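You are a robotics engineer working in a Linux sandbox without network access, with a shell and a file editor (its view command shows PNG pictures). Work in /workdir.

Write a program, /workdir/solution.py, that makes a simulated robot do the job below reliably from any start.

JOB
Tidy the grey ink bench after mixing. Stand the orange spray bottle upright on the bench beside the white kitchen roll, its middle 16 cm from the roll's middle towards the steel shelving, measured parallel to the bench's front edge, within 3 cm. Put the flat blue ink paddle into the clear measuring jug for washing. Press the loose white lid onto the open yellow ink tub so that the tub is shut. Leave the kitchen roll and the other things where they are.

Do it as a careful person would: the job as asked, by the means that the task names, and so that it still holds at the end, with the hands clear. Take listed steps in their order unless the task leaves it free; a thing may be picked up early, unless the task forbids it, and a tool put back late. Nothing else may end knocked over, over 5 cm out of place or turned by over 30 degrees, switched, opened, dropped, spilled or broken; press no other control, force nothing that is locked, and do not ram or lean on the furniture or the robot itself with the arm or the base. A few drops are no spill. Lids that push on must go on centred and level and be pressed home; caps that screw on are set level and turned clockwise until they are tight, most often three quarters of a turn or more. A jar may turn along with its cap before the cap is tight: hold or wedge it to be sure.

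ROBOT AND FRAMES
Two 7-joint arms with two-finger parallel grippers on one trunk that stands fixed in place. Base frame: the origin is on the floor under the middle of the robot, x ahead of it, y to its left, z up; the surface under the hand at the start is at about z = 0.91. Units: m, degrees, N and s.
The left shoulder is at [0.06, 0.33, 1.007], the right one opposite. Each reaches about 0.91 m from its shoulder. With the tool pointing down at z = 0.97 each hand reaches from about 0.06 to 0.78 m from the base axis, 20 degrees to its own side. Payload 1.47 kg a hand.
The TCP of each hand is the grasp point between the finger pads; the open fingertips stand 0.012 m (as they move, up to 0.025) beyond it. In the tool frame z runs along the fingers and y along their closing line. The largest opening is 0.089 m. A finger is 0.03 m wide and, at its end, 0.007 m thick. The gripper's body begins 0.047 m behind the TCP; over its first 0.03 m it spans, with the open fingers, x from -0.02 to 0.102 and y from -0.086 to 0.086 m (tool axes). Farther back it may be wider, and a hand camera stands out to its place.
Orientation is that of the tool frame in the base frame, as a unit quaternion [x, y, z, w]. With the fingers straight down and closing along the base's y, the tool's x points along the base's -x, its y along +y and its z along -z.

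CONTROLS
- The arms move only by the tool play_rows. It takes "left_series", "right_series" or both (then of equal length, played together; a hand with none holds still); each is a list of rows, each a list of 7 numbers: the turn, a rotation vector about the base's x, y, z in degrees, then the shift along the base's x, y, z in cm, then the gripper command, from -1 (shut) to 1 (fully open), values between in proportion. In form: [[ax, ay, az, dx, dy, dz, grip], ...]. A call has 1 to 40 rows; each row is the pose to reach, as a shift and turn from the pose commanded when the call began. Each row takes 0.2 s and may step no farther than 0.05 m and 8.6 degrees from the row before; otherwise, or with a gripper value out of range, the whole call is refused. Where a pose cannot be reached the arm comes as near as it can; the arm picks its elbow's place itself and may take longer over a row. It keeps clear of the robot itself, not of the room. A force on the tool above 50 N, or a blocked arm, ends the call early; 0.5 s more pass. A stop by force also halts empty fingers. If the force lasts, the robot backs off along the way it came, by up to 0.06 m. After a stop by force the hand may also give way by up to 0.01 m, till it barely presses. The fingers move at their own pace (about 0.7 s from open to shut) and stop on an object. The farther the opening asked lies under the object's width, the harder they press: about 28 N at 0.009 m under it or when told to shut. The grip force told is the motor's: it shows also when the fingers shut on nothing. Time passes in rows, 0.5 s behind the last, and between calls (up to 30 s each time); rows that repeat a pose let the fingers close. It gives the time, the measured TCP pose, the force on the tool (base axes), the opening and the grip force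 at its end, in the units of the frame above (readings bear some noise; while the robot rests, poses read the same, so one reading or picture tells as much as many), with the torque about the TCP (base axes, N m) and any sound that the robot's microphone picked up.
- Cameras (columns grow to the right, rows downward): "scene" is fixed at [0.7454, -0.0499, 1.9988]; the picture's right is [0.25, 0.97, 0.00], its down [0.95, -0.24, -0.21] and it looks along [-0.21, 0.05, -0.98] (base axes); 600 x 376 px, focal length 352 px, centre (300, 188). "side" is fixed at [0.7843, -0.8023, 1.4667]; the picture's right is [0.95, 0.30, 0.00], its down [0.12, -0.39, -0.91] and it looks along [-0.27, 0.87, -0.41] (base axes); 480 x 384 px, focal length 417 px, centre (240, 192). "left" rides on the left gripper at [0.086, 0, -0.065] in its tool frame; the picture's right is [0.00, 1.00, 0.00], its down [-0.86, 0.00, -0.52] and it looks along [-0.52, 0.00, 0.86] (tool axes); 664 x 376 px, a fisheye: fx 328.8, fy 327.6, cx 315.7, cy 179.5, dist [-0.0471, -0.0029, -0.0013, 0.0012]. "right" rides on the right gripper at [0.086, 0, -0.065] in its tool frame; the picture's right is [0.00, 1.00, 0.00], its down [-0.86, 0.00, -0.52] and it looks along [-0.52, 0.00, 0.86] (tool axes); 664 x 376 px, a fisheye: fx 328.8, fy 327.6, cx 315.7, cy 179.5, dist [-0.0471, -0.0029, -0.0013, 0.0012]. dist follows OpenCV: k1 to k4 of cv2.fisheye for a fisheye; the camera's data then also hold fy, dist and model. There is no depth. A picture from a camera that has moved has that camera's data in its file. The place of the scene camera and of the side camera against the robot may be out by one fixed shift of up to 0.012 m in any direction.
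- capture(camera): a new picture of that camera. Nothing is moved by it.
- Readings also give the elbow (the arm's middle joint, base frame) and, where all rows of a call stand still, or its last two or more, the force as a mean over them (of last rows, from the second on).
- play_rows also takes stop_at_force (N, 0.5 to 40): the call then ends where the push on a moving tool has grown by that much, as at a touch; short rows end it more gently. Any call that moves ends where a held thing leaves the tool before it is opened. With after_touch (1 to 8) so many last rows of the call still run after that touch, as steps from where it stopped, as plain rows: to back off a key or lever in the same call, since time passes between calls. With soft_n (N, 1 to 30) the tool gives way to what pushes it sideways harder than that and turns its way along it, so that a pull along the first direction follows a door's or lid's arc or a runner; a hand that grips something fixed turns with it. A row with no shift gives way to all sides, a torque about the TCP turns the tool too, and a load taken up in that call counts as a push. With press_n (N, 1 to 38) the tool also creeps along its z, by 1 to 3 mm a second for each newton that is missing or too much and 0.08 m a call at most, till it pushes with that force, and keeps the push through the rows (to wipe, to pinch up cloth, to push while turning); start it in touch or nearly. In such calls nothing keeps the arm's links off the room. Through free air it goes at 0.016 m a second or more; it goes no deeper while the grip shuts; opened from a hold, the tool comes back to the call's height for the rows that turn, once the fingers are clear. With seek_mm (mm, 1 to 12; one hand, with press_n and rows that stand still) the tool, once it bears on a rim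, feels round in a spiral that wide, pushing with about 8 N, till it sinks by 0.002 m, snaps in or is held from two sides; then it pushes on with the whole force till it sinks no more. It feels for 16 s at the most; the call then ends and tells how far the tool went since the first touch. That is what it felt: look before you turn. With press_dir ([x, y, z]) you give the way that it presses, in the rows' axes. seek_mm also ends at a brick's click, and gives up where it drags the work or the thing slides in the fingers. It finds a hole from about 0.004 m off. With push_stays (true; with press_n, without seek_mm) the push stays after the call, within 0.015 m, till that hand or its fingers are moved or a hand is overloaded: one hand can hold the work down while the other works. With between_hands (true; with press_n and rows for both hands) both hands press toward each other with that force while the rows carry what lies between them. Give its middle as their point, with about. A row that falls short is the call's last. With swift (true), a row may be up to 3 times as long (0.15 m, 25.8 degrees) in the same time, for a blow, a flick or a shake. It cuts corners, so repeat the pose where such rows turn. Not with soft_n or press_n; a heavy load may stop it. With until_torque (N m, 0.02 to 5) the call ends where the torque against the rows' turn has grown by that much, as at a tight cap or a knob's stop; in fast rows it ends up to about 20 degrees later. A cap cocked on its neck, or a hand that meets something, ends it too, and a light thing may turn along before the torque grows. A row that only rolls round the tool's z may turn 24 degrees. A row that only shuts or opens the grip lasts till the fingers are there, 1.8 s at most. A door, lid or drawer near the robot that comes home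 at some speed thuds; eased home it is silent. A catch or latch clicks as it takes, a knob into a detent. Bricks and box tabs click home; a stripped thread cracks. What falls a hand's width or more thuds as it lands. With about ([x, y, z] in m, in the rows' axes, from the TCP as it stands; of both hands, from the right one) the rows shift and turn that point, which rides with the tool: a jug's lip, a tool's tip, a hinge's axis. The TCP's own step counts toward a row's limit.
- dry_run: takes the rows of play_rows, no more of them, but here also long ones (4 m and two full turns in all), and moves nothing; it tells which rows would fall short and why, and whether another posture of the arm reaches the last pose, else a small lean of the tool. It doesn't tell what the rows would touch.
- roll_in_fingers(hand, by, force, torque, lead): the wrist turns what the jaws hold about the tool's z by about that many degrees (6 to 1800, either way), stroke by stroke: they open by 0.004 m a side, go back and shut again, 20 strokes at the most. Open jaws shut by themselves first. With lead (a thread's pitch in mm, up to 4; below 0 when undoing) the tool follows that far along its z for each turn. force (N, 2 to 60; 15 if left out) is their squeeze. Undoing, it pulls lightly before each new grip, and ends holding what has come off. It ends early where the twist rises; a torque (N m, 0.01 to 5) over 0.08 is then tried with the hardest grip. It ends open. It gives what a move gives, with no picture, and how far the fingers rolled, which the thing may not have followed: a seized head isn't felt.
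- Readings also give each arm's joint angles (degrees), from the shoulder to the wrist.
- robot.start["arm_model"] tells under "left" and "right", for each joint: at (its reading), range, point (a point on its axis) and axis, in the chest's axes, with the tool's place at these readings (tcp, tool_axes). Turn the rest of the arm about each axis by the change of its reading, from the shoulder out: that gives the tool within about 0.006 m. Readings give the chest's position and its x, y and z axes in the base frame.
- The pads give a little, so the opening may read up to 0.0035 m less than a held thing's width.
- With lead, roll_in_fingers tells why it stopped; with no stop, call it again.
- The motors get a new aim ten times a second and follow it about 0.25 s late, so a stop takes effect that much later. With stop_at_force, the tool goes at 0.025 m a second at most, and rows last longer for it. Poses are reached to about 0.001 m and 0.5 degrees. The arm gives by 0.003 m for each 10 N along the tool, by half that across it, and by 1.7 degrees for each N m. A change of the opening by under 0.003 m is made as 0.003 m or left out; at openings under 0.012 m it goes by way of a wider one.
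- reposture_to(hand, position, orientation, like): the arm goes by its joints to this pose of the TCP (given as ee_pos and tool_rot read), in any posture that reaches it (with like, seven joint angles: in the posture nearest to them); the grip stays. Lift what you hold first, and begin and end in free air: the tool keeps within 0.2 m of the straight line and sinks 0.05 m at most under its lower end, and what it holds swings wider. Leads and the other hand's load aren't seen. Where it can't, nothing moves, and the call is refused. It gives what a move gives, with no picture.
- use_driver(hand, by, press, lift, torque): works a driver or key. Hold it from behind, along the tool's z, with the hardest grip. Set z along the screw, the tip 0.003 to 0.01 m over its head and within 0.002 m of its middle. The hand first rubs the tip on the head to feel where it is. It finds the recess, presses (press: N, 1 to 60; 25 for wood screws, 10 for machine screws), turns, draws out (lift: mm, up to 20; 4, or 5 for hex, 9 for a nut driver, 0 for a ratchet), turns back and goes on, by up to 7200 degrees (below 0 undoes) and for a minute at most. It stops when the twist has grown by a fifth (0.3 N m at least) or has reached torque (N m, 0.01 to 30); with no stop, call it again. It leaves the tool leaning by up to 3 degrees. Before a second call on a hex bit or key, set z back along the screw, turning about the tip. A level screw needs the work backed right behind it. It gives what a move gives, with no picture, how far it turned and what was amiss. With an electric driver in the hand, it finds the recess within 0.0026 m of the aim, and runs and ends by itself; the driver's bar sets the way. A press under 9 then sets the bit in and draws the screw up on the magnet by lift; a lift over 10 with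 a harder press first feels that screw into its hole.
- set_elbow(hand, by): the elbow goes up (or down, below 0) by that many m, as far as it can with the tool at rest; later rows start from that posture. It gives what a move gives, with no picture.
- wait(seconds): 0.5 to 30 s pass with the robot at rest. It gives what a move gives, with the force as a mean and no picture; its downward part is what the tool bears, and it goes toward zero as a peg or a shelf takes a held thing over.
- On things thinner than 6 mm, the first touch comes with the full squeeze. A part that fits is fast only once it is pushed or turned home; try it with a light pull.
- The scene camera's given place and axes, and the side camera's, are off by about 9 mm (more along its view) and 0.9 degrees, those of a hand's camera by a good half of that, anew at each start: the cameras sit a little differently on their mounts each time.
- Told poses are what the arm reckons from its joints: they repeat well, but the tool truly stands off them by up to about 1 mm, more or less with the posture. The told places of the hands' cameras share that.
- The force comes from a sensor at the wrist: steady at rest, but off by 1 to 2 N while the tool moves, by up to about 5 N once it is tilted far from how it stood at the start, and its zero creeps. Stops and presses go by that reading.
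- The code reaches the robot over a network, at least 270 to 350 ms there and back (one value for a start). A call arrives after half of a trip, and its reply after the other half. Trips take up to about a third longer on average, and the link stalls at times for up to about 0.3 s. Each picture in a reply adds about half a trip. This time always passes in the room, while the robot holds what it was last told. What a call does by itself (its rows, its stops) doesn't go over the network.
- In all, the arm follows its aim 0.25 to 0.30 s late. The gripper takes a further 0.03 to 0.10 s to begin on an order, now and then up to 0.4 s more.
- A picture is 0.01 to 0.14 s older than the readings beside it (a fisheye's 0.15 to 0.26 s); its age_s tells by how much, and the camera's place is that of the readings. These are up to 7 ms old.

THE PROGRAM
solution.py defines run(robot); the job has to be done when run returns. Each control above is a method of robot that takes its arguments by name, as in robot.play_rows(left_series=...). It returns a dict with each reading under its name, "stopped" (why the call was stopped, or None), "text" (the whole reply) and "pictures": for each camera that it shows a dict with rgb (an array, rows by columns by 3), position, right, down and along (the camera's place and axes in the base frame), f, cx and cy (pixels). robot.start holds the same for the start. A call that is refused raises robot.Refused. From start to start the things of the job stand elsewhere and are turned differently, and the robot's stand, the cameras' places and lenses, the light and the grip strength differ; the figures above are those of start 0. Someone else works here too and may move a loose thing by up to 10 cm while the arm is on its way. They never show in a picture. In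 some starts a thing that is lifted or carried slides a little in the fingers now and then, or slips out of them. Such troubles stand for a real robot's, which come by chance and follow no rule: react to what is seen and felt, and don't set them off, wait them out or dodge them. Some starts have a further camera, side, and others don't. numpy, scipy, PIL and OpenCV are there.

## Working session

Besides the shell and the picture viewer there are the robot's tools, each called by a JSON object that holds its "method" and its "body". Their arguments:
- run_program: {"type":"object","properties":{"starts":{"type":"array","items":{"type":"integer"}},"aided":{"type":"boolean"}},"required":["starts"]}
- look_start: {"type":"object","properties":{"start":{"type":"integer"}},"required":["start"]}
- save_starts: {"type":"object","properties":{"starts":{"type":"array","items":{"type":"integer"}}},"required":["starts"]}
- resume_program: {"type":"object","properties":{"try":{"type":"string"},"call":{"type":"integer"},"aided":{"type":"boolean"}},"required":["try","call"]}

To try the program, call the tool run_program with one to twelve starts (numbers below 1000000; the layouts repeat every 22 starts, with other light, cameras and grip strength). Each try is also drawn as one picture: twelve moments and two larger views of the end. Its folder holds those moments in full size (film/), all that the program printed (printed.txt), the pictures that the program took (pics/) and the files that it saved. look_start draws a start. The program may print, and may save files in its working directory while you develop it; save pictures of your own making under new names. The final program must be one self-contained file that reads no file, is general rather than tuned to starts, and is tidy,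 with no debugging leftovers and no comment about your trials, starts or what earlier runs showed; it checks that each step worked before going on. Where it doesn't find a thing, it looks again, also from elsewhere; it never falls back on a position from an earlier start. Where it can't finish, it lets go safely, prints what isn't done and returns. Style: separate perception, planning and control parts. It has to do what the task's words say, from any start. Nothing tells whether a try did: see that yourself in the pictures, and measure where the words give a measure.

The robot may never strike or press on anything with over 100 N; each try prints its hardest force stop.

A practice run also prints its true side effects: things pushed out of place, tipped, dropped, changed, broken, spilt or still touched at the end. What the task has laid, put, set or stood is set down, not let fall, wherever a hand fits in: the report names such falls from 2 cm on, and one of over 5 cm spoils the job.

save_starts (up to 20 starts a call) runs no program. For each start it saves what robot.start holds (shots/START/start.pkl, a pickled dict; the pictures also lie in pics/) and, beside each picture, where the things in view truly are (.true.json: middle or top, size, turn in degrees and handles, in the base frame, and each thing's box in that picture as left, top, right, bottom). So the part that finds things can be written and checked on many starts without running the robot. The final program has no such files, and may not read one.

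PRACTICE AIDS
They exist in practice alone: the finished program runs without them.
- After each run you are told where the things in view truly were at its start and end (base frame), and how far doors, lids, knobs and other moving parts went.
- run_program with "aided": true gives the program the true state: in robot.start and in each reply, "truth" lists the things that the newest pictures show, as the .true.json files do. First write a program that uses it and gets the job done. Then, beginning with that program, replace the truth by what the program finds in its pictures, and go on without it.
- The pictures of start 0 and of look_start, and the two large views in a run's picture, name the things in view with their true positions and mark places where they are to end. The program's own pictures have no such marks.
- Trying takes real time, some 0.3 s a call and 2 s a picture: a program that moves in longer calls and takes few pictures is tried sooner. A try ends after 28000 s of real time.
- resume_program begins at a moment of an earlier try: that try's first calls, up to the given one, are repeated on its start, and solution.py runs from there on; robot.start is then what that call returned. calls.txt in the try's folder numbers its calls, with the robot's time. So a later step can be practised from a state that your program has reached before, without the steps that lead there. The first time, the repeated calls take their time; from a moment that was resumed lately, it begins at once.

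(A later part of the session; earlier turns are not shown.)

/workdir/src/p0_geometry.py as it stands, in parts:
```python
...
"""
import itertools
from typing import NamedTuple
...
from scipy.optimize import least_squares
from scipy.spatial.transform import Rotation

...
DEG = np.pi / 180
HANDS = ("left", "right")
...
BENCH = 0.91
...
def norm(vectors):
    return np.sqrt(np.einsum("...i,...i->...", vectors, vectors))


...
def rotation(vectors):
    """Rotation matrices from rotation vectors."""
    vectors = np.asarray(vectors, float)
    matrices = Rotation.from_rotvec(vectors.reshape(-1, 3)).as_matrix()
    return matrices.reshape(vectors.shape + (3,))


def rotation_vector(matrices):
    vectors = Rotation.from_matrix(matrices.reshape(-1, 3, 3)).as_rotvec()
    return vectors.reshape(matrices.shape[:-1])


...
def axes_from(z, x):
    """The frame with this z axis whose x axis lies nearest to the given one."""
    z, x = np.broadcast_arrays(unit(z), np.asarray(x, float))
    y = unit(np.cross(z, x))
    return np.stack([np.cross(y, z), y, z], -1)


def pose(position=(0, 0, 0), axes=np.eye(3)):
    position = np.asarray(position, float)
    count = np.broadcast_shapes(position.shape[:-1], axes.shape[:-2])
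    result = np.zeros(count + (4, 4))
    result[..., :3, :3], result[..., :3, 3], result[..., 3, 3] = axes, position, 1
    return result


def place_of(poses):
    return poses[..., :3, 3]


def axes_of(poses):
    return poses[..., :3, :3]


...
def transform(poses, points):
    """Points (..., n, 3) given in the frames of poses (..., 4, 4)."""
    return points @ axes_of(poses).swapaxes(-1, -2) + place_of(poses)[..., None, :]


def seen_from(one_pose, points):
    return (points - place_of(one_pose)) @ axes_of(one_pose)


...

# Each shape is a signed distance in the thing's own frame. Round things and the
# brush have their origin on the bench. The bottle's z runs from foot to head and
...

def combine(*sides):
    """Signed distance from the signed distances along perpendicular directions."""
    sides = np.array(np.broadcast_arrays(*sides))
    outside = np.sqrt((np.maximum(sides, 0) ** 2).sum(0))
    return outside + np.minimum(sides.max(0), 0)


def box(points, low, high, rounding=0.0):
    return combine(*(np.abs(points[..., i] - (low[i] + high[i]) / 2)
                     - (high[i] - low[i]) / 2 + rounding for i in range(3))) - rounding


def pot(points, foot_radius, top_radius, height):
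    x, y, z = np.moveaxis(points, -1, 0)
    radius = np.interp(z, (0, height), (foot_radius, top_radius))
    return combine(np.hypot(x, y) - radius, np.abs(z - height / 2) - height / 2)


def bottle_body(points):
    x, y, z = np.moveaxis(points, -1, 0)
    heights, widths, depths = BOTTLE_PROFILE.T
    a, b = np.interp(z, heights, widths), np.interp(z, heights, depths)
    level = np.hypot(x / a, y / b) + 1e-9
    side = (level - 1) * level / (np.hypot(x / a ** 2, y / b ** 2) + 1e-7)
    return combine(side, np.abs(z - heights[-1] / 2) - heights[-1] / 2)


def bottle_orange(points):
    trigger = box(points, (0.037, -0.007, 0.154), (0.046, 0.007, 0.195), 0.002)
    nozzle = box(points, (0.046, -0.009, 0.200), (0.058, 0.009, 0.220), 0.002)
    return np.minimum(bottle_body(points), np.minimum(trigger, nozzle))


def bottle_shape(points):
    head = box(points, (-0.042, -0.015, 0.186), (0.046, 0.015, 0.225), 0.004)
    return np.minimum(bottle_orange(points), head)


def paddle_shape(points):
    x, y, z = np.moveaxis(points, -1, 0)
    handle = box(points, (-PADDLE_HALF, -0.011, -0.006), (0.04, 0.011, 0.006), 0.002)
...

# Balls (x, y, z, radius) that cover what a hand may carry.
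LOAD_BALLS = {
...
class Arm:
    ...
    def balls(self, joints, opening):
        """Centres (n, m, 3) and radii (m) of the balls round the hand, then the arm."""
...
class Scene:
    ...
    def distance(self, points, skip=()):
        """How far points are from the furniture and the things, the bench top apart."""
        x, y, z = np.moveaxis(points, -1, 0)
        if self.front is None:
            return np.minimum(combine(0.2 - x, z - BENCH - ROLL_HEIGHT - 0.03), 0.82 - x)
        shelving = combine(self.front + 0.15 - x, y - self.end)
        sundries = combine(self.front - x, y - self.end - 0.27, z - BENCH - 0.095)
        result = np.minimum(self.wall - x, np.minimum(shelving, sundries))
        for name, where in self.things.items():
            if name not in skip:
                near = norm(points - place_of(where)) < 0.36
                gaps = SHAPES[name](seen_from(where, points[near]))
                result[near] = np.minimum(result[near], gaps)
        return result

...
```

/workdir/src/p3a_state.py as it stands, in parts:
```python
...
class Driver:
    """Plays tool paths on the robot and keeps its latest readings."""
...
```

View /workdir/dev/a.png

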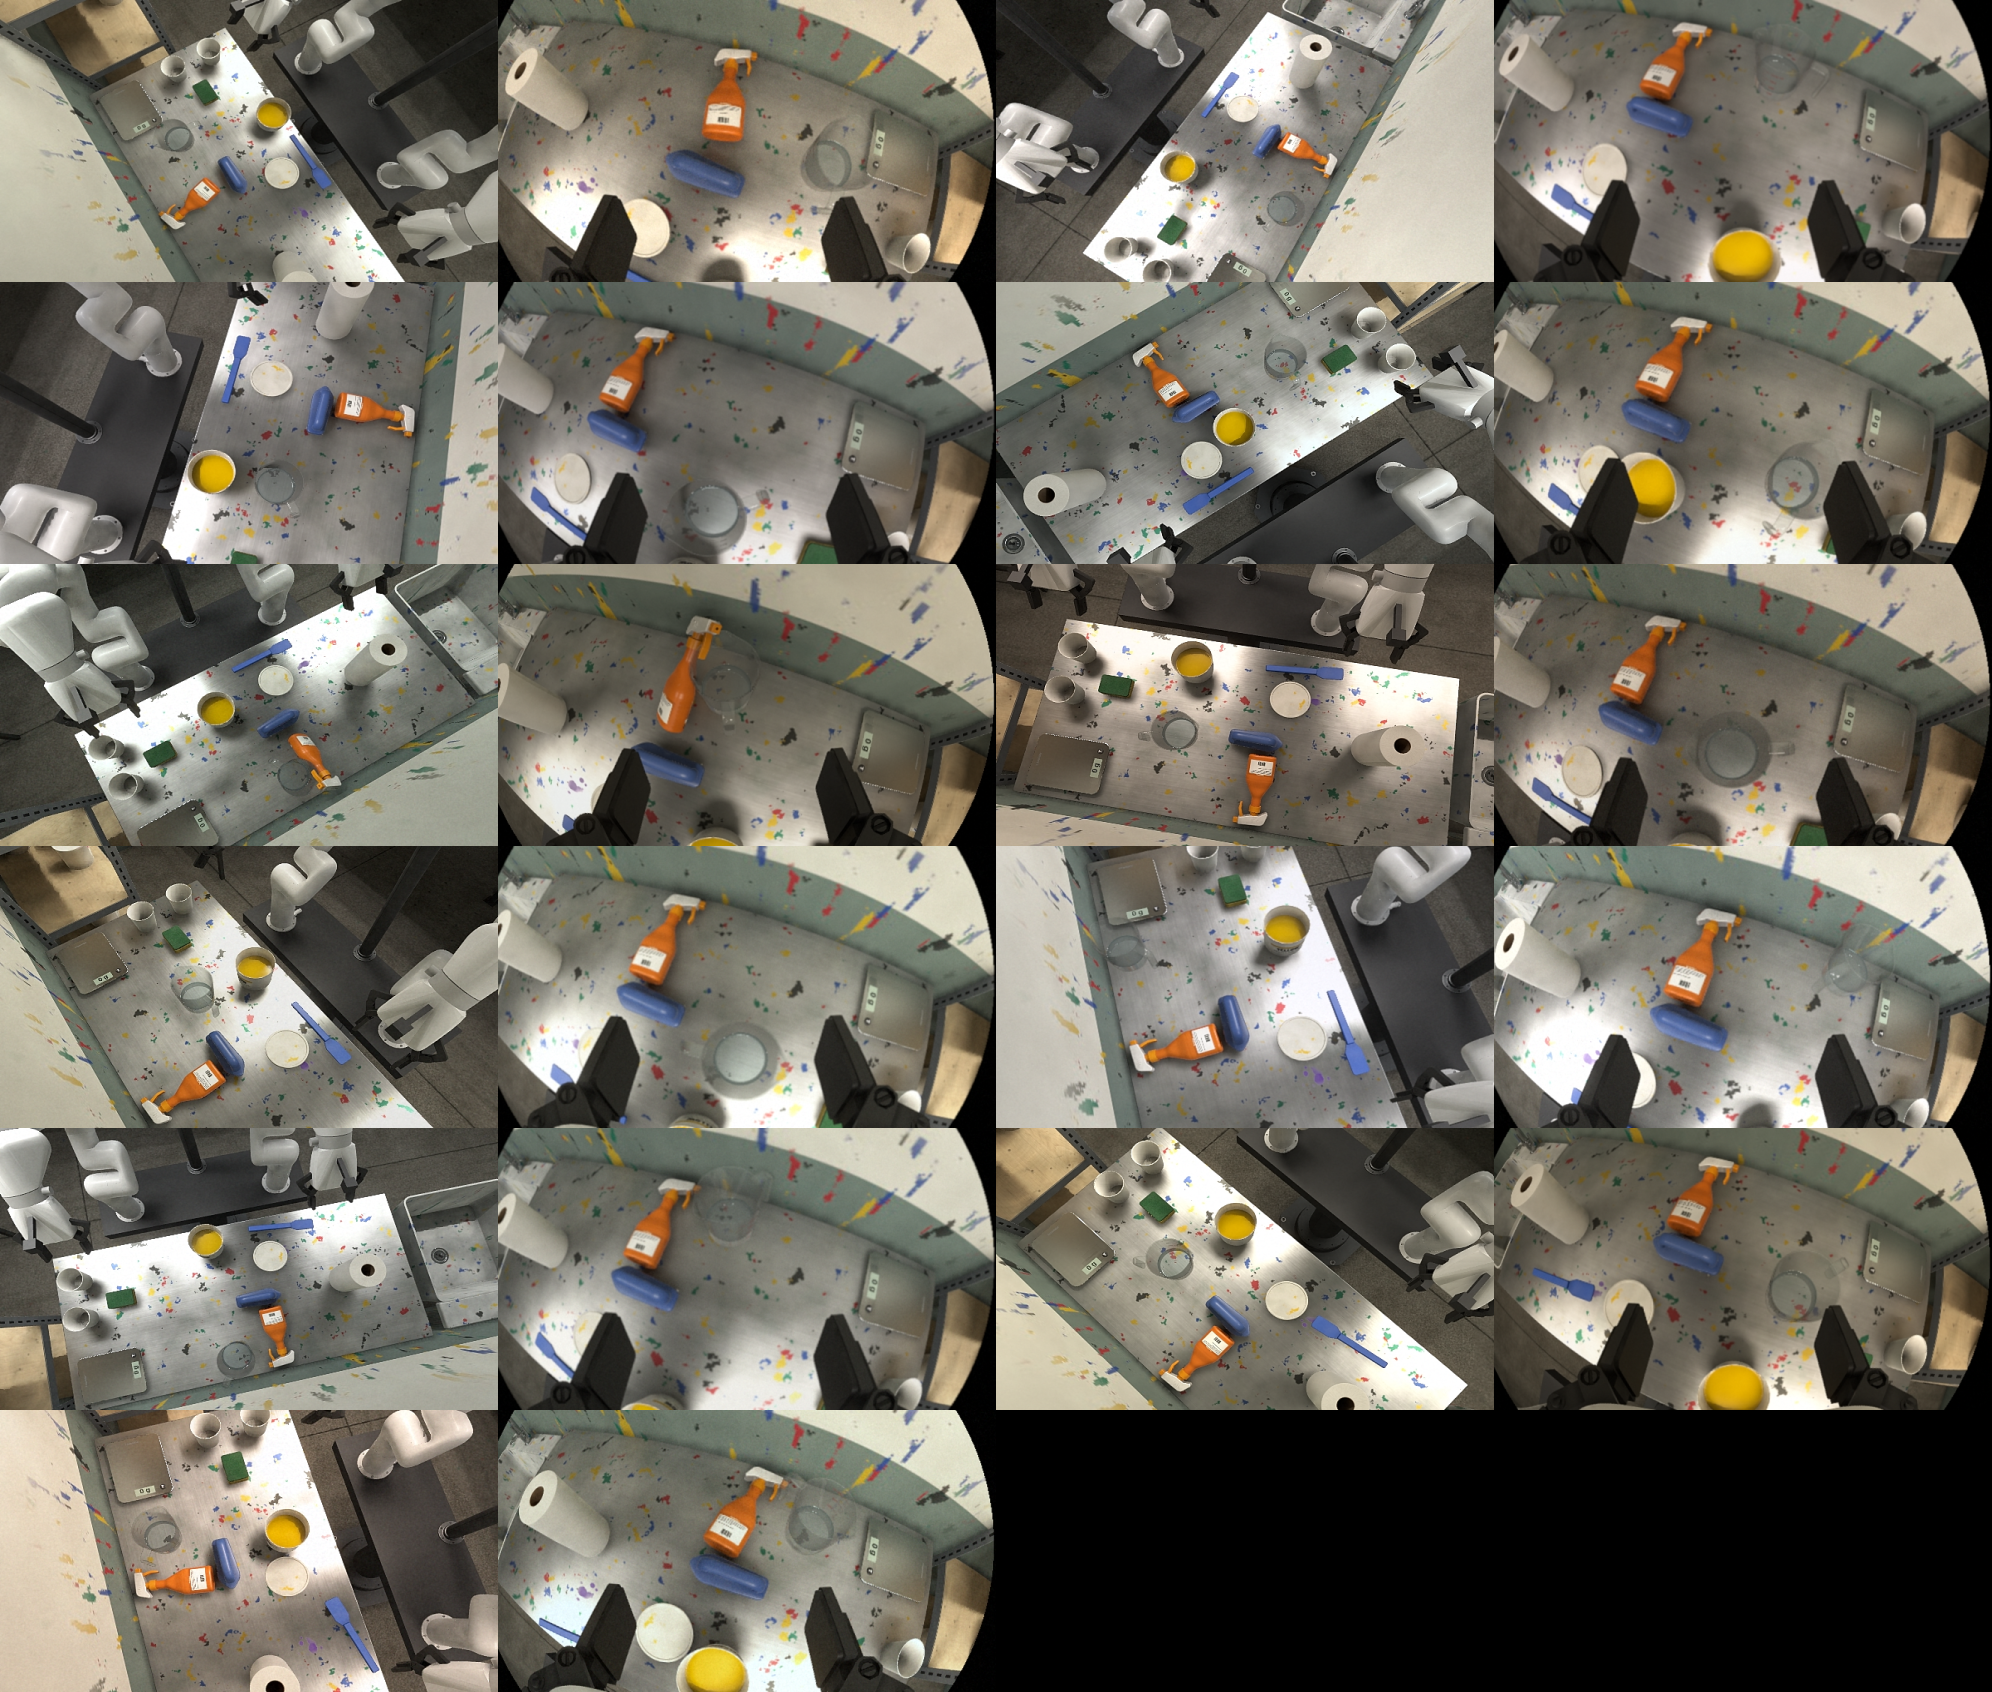

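```bash
cd /workdir/src; python3 - <<'E'
s=open('p0_geometry.py').read()
a=s.index("# Each shape is a signed distance"); b=s.index("# Balls (x, y, z, radius) that cover")
new='''def combine(*sides):
    """Signed distance from the signed distances along perpendicular directions."""
    sides = np.array(np.broadcast_arrays(*sides))
    return np.sqrt((np.maximum(sides, 0) ** 2).sum(0)) + np.minimum(sides.max(0), 0)


def circle(count):
    angles = np.arange(count) * 2 * np.pi / count
    return np.c_[np.cos(angles), np.sin(angles), np.zeros(count)]


def lathed(*levels):
    """Corners of a round or oval piece, from (height, half width[, half depth]) levels."""
    return np.vstack([circle(32) * (level[1], level[-1], 0) + level[0] * Z for level in levels])


def mirrored(*corners):
    """Corners of a piece that is symmetric about its xz plane."""
    return np.vstack([np.array(corners) * (1, y, 1) for y in (-1, 1)])


def block(xs, half_width, zs):
    return mirrored(*itertools.product(xs, [half_width], zs))


class Shape:
    """A union of convex pieces; the plain ones don't have the thing's telling colour."""

    def __init__(self, *coloured, plain=()):
        self.coloured, self.pieces = len(coloured), coloured + plain
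        self.planes = [np.unique(ConvexHull(piece).equations.round(6), axis=0)
                       for piece in self.pieces]
        self.corners = np.vstack(self.pieces)
        self.middle = (self.corners.min(0) + self.corners.max(0)) / 2
        self.radius = norm(self.corners - self.middle).max()

    def distance(self, points):
        result = norm(points - self.middle) - self.radius
        near = result < 0.08
        result[near] = np.min([(points[near] @ planes[:, :3].T + planes[:, 3]).max(1)
                               for planes in self.planes], 0)
        return result


# Round things and the brush have their origin on the bench, and the jug's x points
# to its handle. The bottle's z runs from its foot to its head and its x towards the
# trigger. The paddle's x runs from its middle to the blade.

TUB_RADIUS, TUB_HEIGHT, INK_LEVEL = 0.061, 0.107, 0.06
LID_RADIUS, LID_HEIGHT = 0.065, 0.0095
ROLL_RADIUS, ROLL_HEIGHT = 0.056, 0.23
JUG_RADIUS, JUG_HEIGHT, JUG_FLOOR = 0.058, 0.145, 0.006
PADDLE_HALF, HANDLE_WIDTH, BOTTLE_WIDTH, BOTTLE_DEPTH = 0.125, 0.022, 0.083, 0.052

SHAPES = {
    "bottle": Shape(
        lathed((0.0, 0.0385, 0.0235), (0.005, 0.0415, 0.026), (0.078, 0.0415, 0.026),
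               (0.09, 0.039, 0.025), (0.112, 0.0295, 0.021), (0.144, 0.014, 0.014)),
        lathed((0.14, 0.014), (0.17, 0.014)),
        lathed((0.167, 0.017), (0.19, 0.017)),
        block((0.037, 0.044), 0.007, (0.155, 0.195)),
        block((0.046, 0.058), 0.009, (0.2, 0.22)),
        plain=(block((-0.042, 0.046), 0.015, (0.19, 0.225)),)),
    "paddle": Shape(
        block((-PADDLE_HALF, 0.04), 0.011, (-0.005, 0.005)),
        mirrored(*[(x, y, z) for x, y in ((0.04, 0.011), (0.06, 0.022), (PADDLE_HALF, 0.022))
                   for z in (-0.002, 0.002)])),
    "brush": Shape(
        mirrored(*[(x, y, z) for x, y in ((-0.08, 0.028), (0.045, 0.031), (0.081, 0.004))
                   for z in (0.018, 0.038)]),
        mirrored((-0.076, 0.015, 0.04), (-0.068, 0.015, 0.074), (-0.055, 0.009, 0.084),
                 (0.036, 0.009, 0.084), (0.05, 0.015, 0.072), (0.064, 0.015, 0.04)),
        plain=(block((-0.075, 0.06), 0.028, (0.0, 0.02)),)),
    "jug": Shape(
        lathed((0.0, 0.049), (JUG_HEIGHT, JUG_RADIUS + 0.002)),
        block((-0.072, 0.102), 0.014, (0.12, JUG_HEIGHT)),
        block((0.08, 0.102), 0.014, (0.04, JUG_HEIGHT))),
    "tub": Shape(lathed((0.0, 0.055), (TUB_HEIGHT, TUB_RADIUS))),
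    "lid": Shape(lathed((0.0, LID_RADIUS), (LID_HEIGHT, LID_RADIUS))),
    "roll": Shape(lathed((0.0, ROLL_RADIUS), (ROLL_HEIGHT, ROLL_RADIUS))),
}

'''
s=s[:a]+new+s[b:]
s=s.replace("from scipy.spatial.transform import Rotation","from scipy.spatial import ConvexHull\nfrom scipy.spatial.transform import Rotation")
s=s.replace('''                near = norm(points - place_of(where)) < 0.36
                gaps = SHAPES[name](seen_from(where, points[near]))
                result[near] = np.minimum(result[near], gaps)
''','''                result = np.minimum(result, SHAPES[name].distance(seen_from(where, points)))
''')
open('p0_geometry.py','w').write(s)
E
cat > p1a_views.py <<'E'


# =============================================================================
# Perception: cameras, their calibration, and finding the bench and the things
# =============================================================================

SEARCH_AREA = ((0.18, 1.06), (-0.72, 0.80))


def grid(area, cell, z):
    xs, ys = (np.arange(low, high, cell) for low, high in area)
    return np.stack(np.broadcast_arrays(xs[:, None], ys[None, :], z), -1)


def around(place, reach):
    return tuple((place[i] - reach, place[i] + reach) for i in range(2))


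def sample(image, pixels):
    """Image values at pixel positions of any array shape; zero outside the image."""
    flat = pixels.reshape(-1, 2).astype(np.float32)
    sheet = np.resize(flat, (len(flat) // 512 + 1, 512, 2))
    values = cv2.remap(image, sheet, None, cv2.INTER_LINEAR)
    return values.reshape((-1,) + image.shape[2:])[:len(flat)].reshape(
        pixels.shape[:-1] + image.shape[2:])


def vertex(before, peak, after):
    """Where a parabola through three equally spaced values peaks, in steps."""
    return 0.5 * (before - after) / min(before - 2 * peak + after, -1e-9)


class View:
    """One picture, with its camera's model and a mask of where the robot is in the way."""

    def __init__(self, camera, picture, robot_balls, mount=np.eye(4)):
        self.camera, self.rgb = camera, np.ascontiguousarray(picture["rgb"][..., :3])
        self.told = pose(picture["position"], axes_from(picture["along"], picture["right"]))
        self.pose = self.told @ mount
        self.focal = np.array([picture["f"], picture.get("fy", picture["f"])])
        self.centre = np.array([picture["cx"], picture["cy"]])
        self.fisheye = picture["dist"] if picture.get("model") == "fisheye" else None
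        self.clear = self.mask(*robot_balls)
        self.outlines = {}

    def project(self, points):
        local = seen_from(self.pose, points)
        if self.fisheye is None:
            return local[..., :2] / np.maximum(local[..., 2:], 1e-3) * self.focal + self.centre
        off_axis = norm(local[..., :2]) + 1e-9
        angle = np.minimum(np.arctan2(off_axis, local[..., 2]), 1.5)
        bent = angle * np.polyval([*self.fisheye[::-1], 1.0], angle * angle)
        return local[..., :2] * (bent / off_axis)[..., None] * self.focal + self.centre

    def pixel_size(self, points):
        return norm(points - place_of(self.pose)) / self.focal[0]

    def mask(self, centres, radii):
        clear = np.zeros(self.rgb.shape[:2], np.float32)
        clear[2:-2, 2:-2] = 1
        if self.fisheye is not None:
            pixels = np.moveaxis(np.indices(clear.shape)[::-1], 0, -1)
            clear[norm((pixels - self.centre) / self.focal) > 0.97] = 0
        for centre, radius in zip(centres, radii + (0.005 if self.fisheye else 0.015)):
            line_of_sight = centre - place_of(self.pose)
            if line_of_sight @ self.pose[:3, 2] > radius:
                disc = pose(centre, axes_from(line_of_sight, self.pose[:3, 0]))
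                corners = self.project(transform(disc, circle(16) * radius))
                cv2.fillPoly(clear, [np.int32(corners.clip(-5000, 5000))], 0)
        return clear

    def sees(self, points):
        return sample(self.clear, self.project(points)) > 0.99

    @cached_property
    def colours(self):
        """The picture, smoothed a little and balanced so that the bench is grey."""
        image = cv2.GaussianBlur(self.rgb.astype(np.float32), (0, 0), 0.6) + 4
        pixels = image[::4, ::4][self.clear[::4, ::4] > 0]
        dull = pixels[(np.ptp(pixels, axis=1) < 0.3 * pixels.max(1)) & (pixels.max(1) < 245)]
        if len(dull) > 100:
            image /= np.median(dull / dull.mean(1, keepdims=True), axis=0)
        return image

    @cached_property
    def edges(self):
        """Edge strength (0 to 1) times the cosine and sine of twice the gradient's angle."""
        level = cv2.GaussianBlur(np.log(self.colours + 20), (0, 0), 0.7)
        dx, dy = (cv2.Sobel(level, cv2.CV_32F, i, 1 - i, scale=1 / 8) for i in (1, 0))
        tensor = np.dstack([(dx * dx - dy * dy).sum(2), (2 * dx * dy).sum(2)])
        strength = norm(tensor)
        noise = np.median(strength[self.clear > 0]) if self.clear.any() else 1.0
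        return tensor * (self.clear / (strength + 3 * noise + 1e-9))[..., None]

    def outline(self, colour):
        """Signed distance in pixels to the border of the patches of a colour."""
        if colour not in self.outlines:
            patches = COLOURS[colour](*np.moveaxis(self.colours, -1, 0)).astype(np.uint8)
            borders, _ = cv2.findContours(patches, cv2.RETR_EXTERNAL, cv2.CHAIN_APPROX_SIMPLE)
            cv2.drawContours(patches, borders, -1, 1, cv2.FILLED)
            outside, inside = (cv2.distanceTransform(image, cv2.DIST_L2, 5).clip(0, 200)
                               for image in (1 - patches, patches))
            self.outlines[colour] = np.where(patches, 0.5 - inside, outside - 0.5)
        return self.outlines[colour]


COLOURS = {
    "orange": lambda r, g, b: (r - b > 0.5 * r) & (g < 0.72 * r) & (g - b > 0.13 * r) & (r > 50),
    "yellow": lambda r, g, b: (r - b > 0.55 * r) & (g > 0.68 * r) & (r > 70),
    "blue": lambda r, g, b: (b - r > 0.26 * b) & (b - g > 0.15 * b) & (b > 35),
}


# ----- Calibration: the paint flecks on the bench must coincide in all views -----

def fleck_map(view, cell):
    """The bench's texture as seen from above, where it is usable, and its corners."""
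    points = grid(SEARCH_AREA, cell, BENCH)
    pixels = view.project(points)
    texture = np.log(cv2.GaussianBlur(sample(view.colours, pixels), (0, 0), 0.7) + 10)
    texture -= cv2.GaussianBlur(texture, (0, 0), 0.01 / cell)
    offsets = points - place_of(view.pose)
    sharp = view.pixel_size(points) * norm(offsets) / -offsets[..., 2] < 0.006
    usable = np.uint8(sharp & (sample(view.clear, pixels) > 0.99))
    usable = cv2.erode(usable, np.ones((int(0.04 / cell),) * 2), borderValue=0)
    corners = cv2.goodFeaturesToTrack(norm(texture), 140, 0.02, 0.021 / cell, mask=usable,
                                      blockSize=int(0.011 / cell))
    return texture, usable, [] if corners is None else corners[:, 0, ::-1].astype(int)


def match_flecks(views, cell, reach):
    """Pairs of view numbers, and the two places on the bench where they see one fleck."""
    maps = [fleck_map(view, cell) for view in views]
    half, pairs, spots = int(0.017 / cell), [], []
    for a, b in itertools.combinations(range(len(views)), 2):
        (texture, _, corners), (other, usable, _) = maps[a], maps[b]
        for i, j in corners:
            wide = half + reach
            if not usable[i, j] or min(i, j, *np.subtract(usable.shape, (i + 1, j + 1))) < wide:
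                continue
            fit = cv2.matchTemplate(other[i - wide:i + wide + 1, j - wide:j + wide + 1],
                                    texture[i - half:i + half + 1, j - half:j + half + 1],
                                    cv2.TM_CCOEFF_NORMED)
            m, n = np.unravel_index(fit.argmax(), fit.shape)
            if fit[m, n] > 0.8 and 0 < min(m, n) and max(m, n) < 2 * reach:
                pairs.append((a, b))
                spots.append([(i, j), (i + m - reach + vertex(*fit[m - 1:m + 2, n]),
                                       j + n - reach + vertex(*fit[m, n - 1:n + 2]))])
    spots = np.reshape(spots, (-1, 2, 2)) * cell + np.array(SEARCH_AREA)[:, 0]
    return np.reshape(pairs, (-1, 2)).astype(int), np.insert(spots, 2, BENCH, axis=2)


def calibrate(views):
    """How each camera really sits on its mount. The views are corrected in place."""
    cameras = sorted({view.camera for view in views})
    which = [cameras.index(view.camera) for view in views]
    told = np.array([view.told for view in views])
    spread = np.array([[0.004] * 3 + [0.007] * 3 if camera in HANDS
                       else [0.012] * 3 + [0.014] * 3 for camera in cameras])

    def mounts(values):
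        values = values.reshape(-1, 6) * spread
        return pose(values[:, :3], rotation(values[:, 3:]))

    def mismatch(values, pairs, rays, noise):
        poses = (told @ mounts(values)[which])[pairs]
        rays = np.einsum("nkij,nkj->nki", axes_of(poses), rays)
        hits = place_of(poses) + rays * (BENCH - poses[..., 2, 3:]) / rays[..., 2:]
        return np.r_[((hits[:, 0] - hits[:, 1])[:, :2] / noise[:, None]).ravel(), values]

    values = np.zeros(spread.size)
    for cell, reach, scales in ((0.003, 14, (10, 3, 1.5)), (0.0015, 4, (1.5, 0.7))):
        pairs, spots = match_flecks(views, cell, reach)
        poses = np.array([view.pose for view in views])[pairs]
        offsets = spots - place_of(poses)
        rays = np.einsum("nkji,nkj->nki", axes_of(poses), offsets)
        noise = 0.0004 + 0.0009 * norm(norm(offsets) ** 2 / offsets[..., 2])
        for scale in scales:
            values = least_squares(mismatch, values, loss="cauchy", f_scale=scale, max_nfev=15,
                                   args=(pairs, rays, noise)).x
        for view, mount in zip(views, mounts(values)[which]):
            view.pose = view.told @ mount
    return dict(zip(cameras, mounts(values)))
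E
sed -i 's/^import itertools$/import itertools\nfrom functools import cached_property/' p0_geometry.py
cat > ../dev/data.py <<'E'
import sys,pickle,glob,time,os
import numpy as np
np.set_printoptions(precision=4,suppress=True,linewidth=190)
def load_src(parts=None):
    g={}
    fs=sorted(glob.glob('/workdir/src/p*.py'))
    src=''.join(open(f).read() for f in fs)
    open('/tmp/sol_all.py','w').write(src)
    sys.path.insert(0,'/tmp'); import sol_all; return sol_all
S=load_src()
globals().update({k:v for k,v in vars(S).items() if not k.startswith('__')})
class R: pass
NAMES={'small spray bottle':'bottle','blue ink paddle':'paddle','measuring jug':'jug','yellow ink tub':'tub','yellow ink tub lid':'lid','kitchen roll':'roll','scrubbing brush':'brush','ink bench worktop':'bench'}
def truths(T):
    T=T.values() if isinstance(T,dict) else T
    o={NAMES[t['name']]:t for t in T if t['name'] in NAMES}
    if 'jug' in o:
        j=o['jug']; a=j['yaw']*DEG; j['axis']=np.array(j['centre'])-0.015*np.array([np.cos(a),np.sin(a),0])
    return o
def allballs(d):
    b=[d.balls(h) for h in HANDS]; return np.vstack([x[0] for x in b]),np.r_[b[0][1],b[1][1]]
def survey(folder,cal=True):
    D=pickle.load(open(folder+'/survey.pkl','rb')); r=R(); r.start=D['start']; d=Driver(r)
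    mf=folder+'/mounts.pkl'; M=pickle.load(open(mf,'rb')) if cal and os.path.exists(mf) else {}
    V=[]
    for c,p in r.start['pictures'].items(): V.append(View(c,p,allballs(d),M.get(c,np.eye(4)))); V[-1].tag='start'
    for t,c,p,st in D['log']:
        d.reply=st; V.append(View(c,p,allballs(d),M.get(c,np.eye(4)))); V[-1].tag=t
    return V,truths(D['truth'])
FOLD=sorted(glob.glob('/workdir/runs/011_*'))+[f'/workdir/runs/010_start{i}' for i in (0,1,3,4,9)]
def sheet(ims,cols,name='/workdir/dev/a.png',size=None):
    if size: ims=[cv2.resize(i,size,interpolation=cv2.INTER_AREA) for i in ims]
    ims=[np.dstack([i]*3) if i.ndim==2 else i for i in ims]
    h=max(i.shape[0] for i in ims); w=max(i.shape[1] for i in ims)
    W=np.zeros((h*(-(-len(ims)//cols)),w*cols,3),np.uint8)
    for k,i in enumerate(ims): W[h*(k//cols):h*(k//cols)+i.shape[0],w*(k%cols):w*(k%cols)+i.shape[1]]=np.clip(i,0,255)
    cv2.imwrite(name,W[...,::-1])
E
cat > ../dev/t.py <<'E'
from data import *
for f in FOLD:
    V,T=survey(f,False); t=time.time(); M=calibrate(V); pickle.dump(M,open(f+'/mounts.pkl','wb'))
    print(f[-8:],'%.1f'%(time.time()-t),*[f'{c} {np.round(place_of(m)*1000,1)} {np.round(rotation_vector(axes_of(m))/DEG,2)}' for c,m in M.items() if c in HANDS])
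V,T=survey(FOLD[0])
ims=[]
for v in V[:4]+V[-3:]+V[6:7]:
    im=v.colours.copy(); im[v.clear==0]=im[v.clear==0]*0.6+(60,0,60)
    for c,col in(('orange',(0,255,0)),('blue',(255,0,0)),('yellow',(0,0,255))): im[np.abs(v.outline(c)-0.5)<0.1]=col
    ims.append(im)
sheet(ims,3)
E
cd ../dev; python3 t.py
```

```text
Traceback (most recent call last):
  File "/workdir/dev/t.py", line 3, in <module>
    V,T=survey(f,False); t=time.time(); M=calibrate(V); pickle.dump(M,open(f+'/mounts.pkl','wb'))
        ~~~~~~^^^^^^^^^
  File "/workdir/dev/data.py", line 26, in survey
    for c,p in r.start['pictures'].items(): V.append(View(c,p,allballs(d),M.get(c,np.eye(4)))); V[-1].tag='start'
                                                     ~~~~^^^^^^^^^^^^^^^^^^^^^^^^^^^^^^^^^^^^
  File "/tmp/sol_all.py", line 362, in __init__
    self.clear = self.mask(*robot_balls)
                 ~~~~~~~~~^^^^^^^^^^^^^^
  File "/tmp/sol_all.py", line 383, in mask
    for centre, radius in zip(centres, radii + (0.005 if self.fisheye else 0.015)):
                                                         ^^^^^^^^^^^^
ValueError: The truth value of an array with more than one element is ambiguous. Use a.any() or a.all()
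```

View /workdir/dev/a.png

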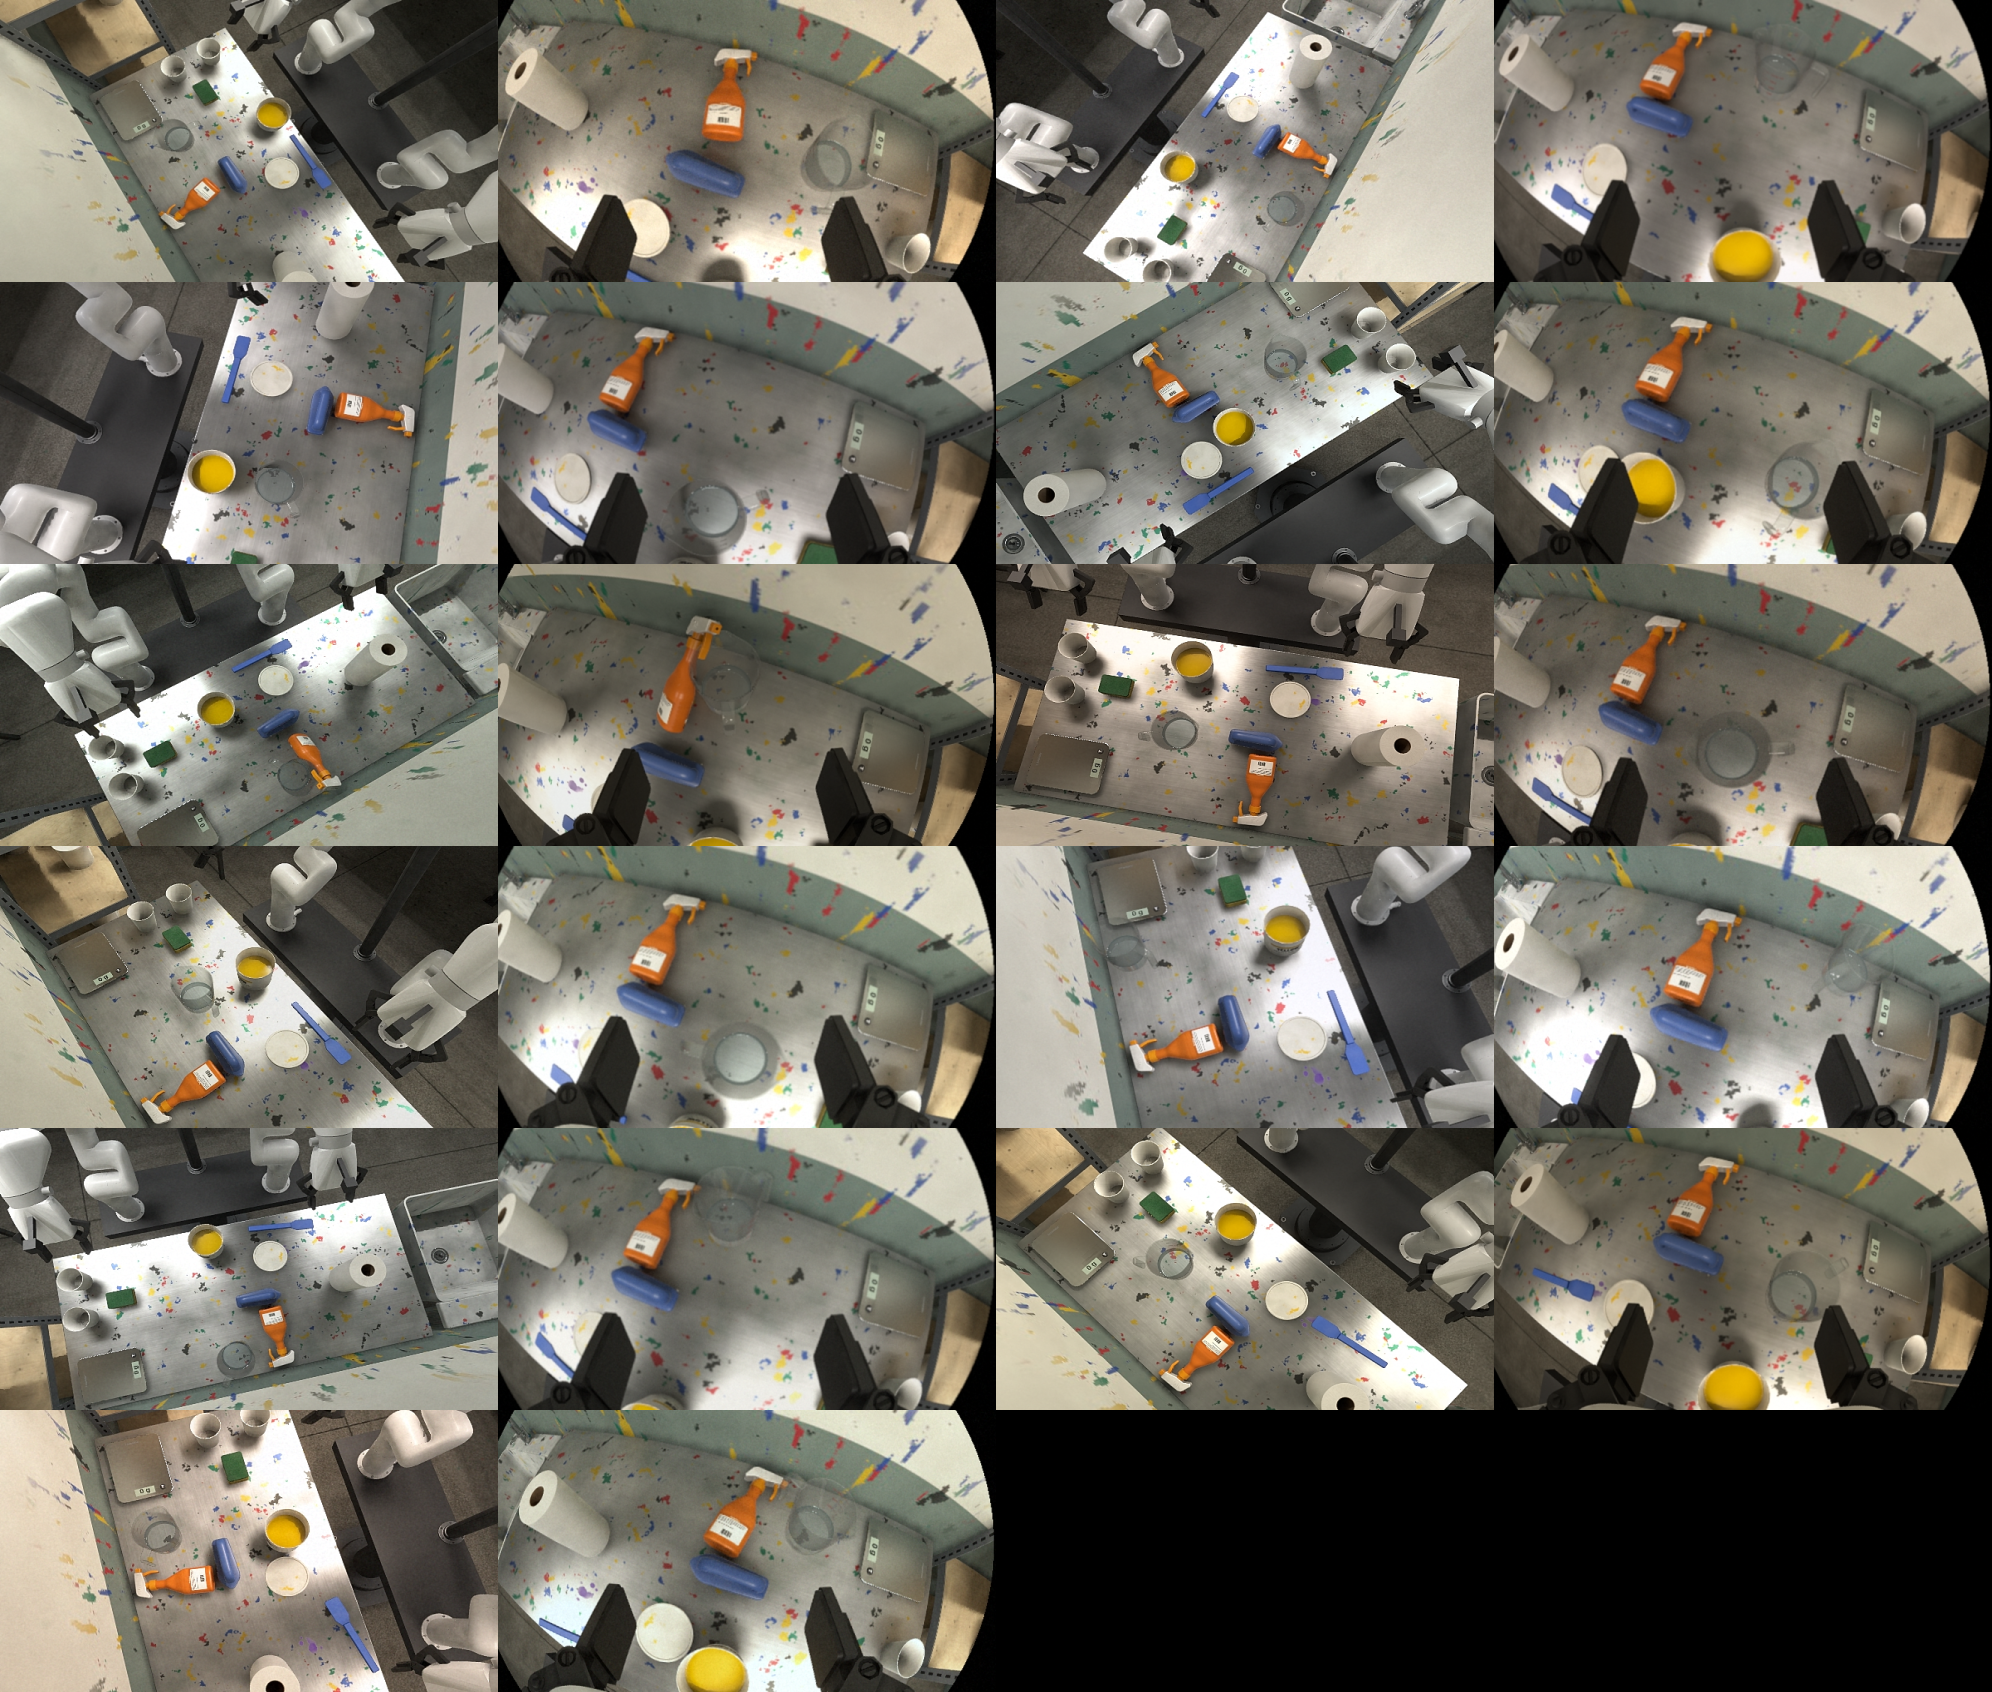

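```bash
cd /workdir/dev; sed -i 's/(0.005 if self.fisheye else 0.015)/(0.005 if self.camera in HANDS else 0.015)/' ../src/p1a_views.py; rm a.png; python3 t.py
```

```text
start110 9.2 left [0.8 0.6 5.3] [ 0.25 -0.62  0.31] right [ 5.  -2.7 11.1] [ 0.13 -0.54 -0.  ]
start111 11.3 left [5.5 1.3 9.7] [-0.39 -0.18 -0.05] right [ 4.5  0.7 -2.6] [-0.38  0.36  0.06]
start112 11.1 left [ -3.   -0.8 -12.1] [-0.43  0.57  0.17] right [ 0.4 -2.5  6.7] [-0.46 -0.17 -0.15]
start113 9.7 left [4.2 0.  7.9] [-0.2   0.15 -0.32] right [1.3 4.8 8.6] [ 0.05 -0.13 -0.78]
start114 9.3 left [  4.3  -4.  -12.1] [-0.58 -0.04 -0.25] right [ 2.4  0.  -4.7] [0.36 0.06 0.24]
start115 11.2 left [-2.2  1.1 -2.7] [ 0.32 -0.51 -0.12] right [-0.7 -5.3 -0.1] [-0.19  0.41 -0.2 ]
start116 10.8 left [1.2 2.9 4.4] [-0.03  0.34 -0.05] right [6.1 6.  1.8] [-0.6  -0.18  0.62]
start117 9.0 left [-0.9  3.   0.7] [ 0.34 -0.08 -0.  ] right [ 2.9 -1.1  3.8] [-0.02  0.02  0.19]
start118 8.3 left [  0.7   6.9 -10.8] [-0.    0.25  0.28] right [7.1 0.2 5.9] [-0.43 -0.18 -0.01]
start119 10.1 left [ 2.2  2.  -4.3] [-0.33  0.21 -0.48] right [ 0.5  2.3 -9. ] [ 0.08 -0.61 -0.67]
start120 10.0 left [-0.8  0.6 -1.2] [ 0.82 -0.08  0.01] right [ 9.3  2.8 -2.3] [-0.1  -0.2  -0.46]
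0_start0 7.0 left [4.1 3.8 2. ] [ 0.03 -0.32  0.3 ] right [ 3.  -1.4  5. ] [ 0.2  -0.07  0.01]
0_start1 6.9 left [2.6 0.5 4.1] [ 0.   -0.04 -0.62] right [-1.6 -4.8 -1.2] [-0.19 -0.16 -0.16]
0_start3 6.9 left [-0.6  2.  -1.5] [ 0.11 -0.11  0.27] right [-0.3  7.  -1.5] [-0.01  0.09  0.16]
0_start4 5.9 left [-1.9 -1.5  2.7] [-0.04  0.15 -0.27] right [ 5.4 -3.7 -1.2] [ 0.02 -0.12  0.46]
0_start9 6.9 left [1.7 0.1 5.9] [-0.25  0.21  0.07] right [ 1.7 -0.3  2.1] [-0.12  0.05 -0.17]
```

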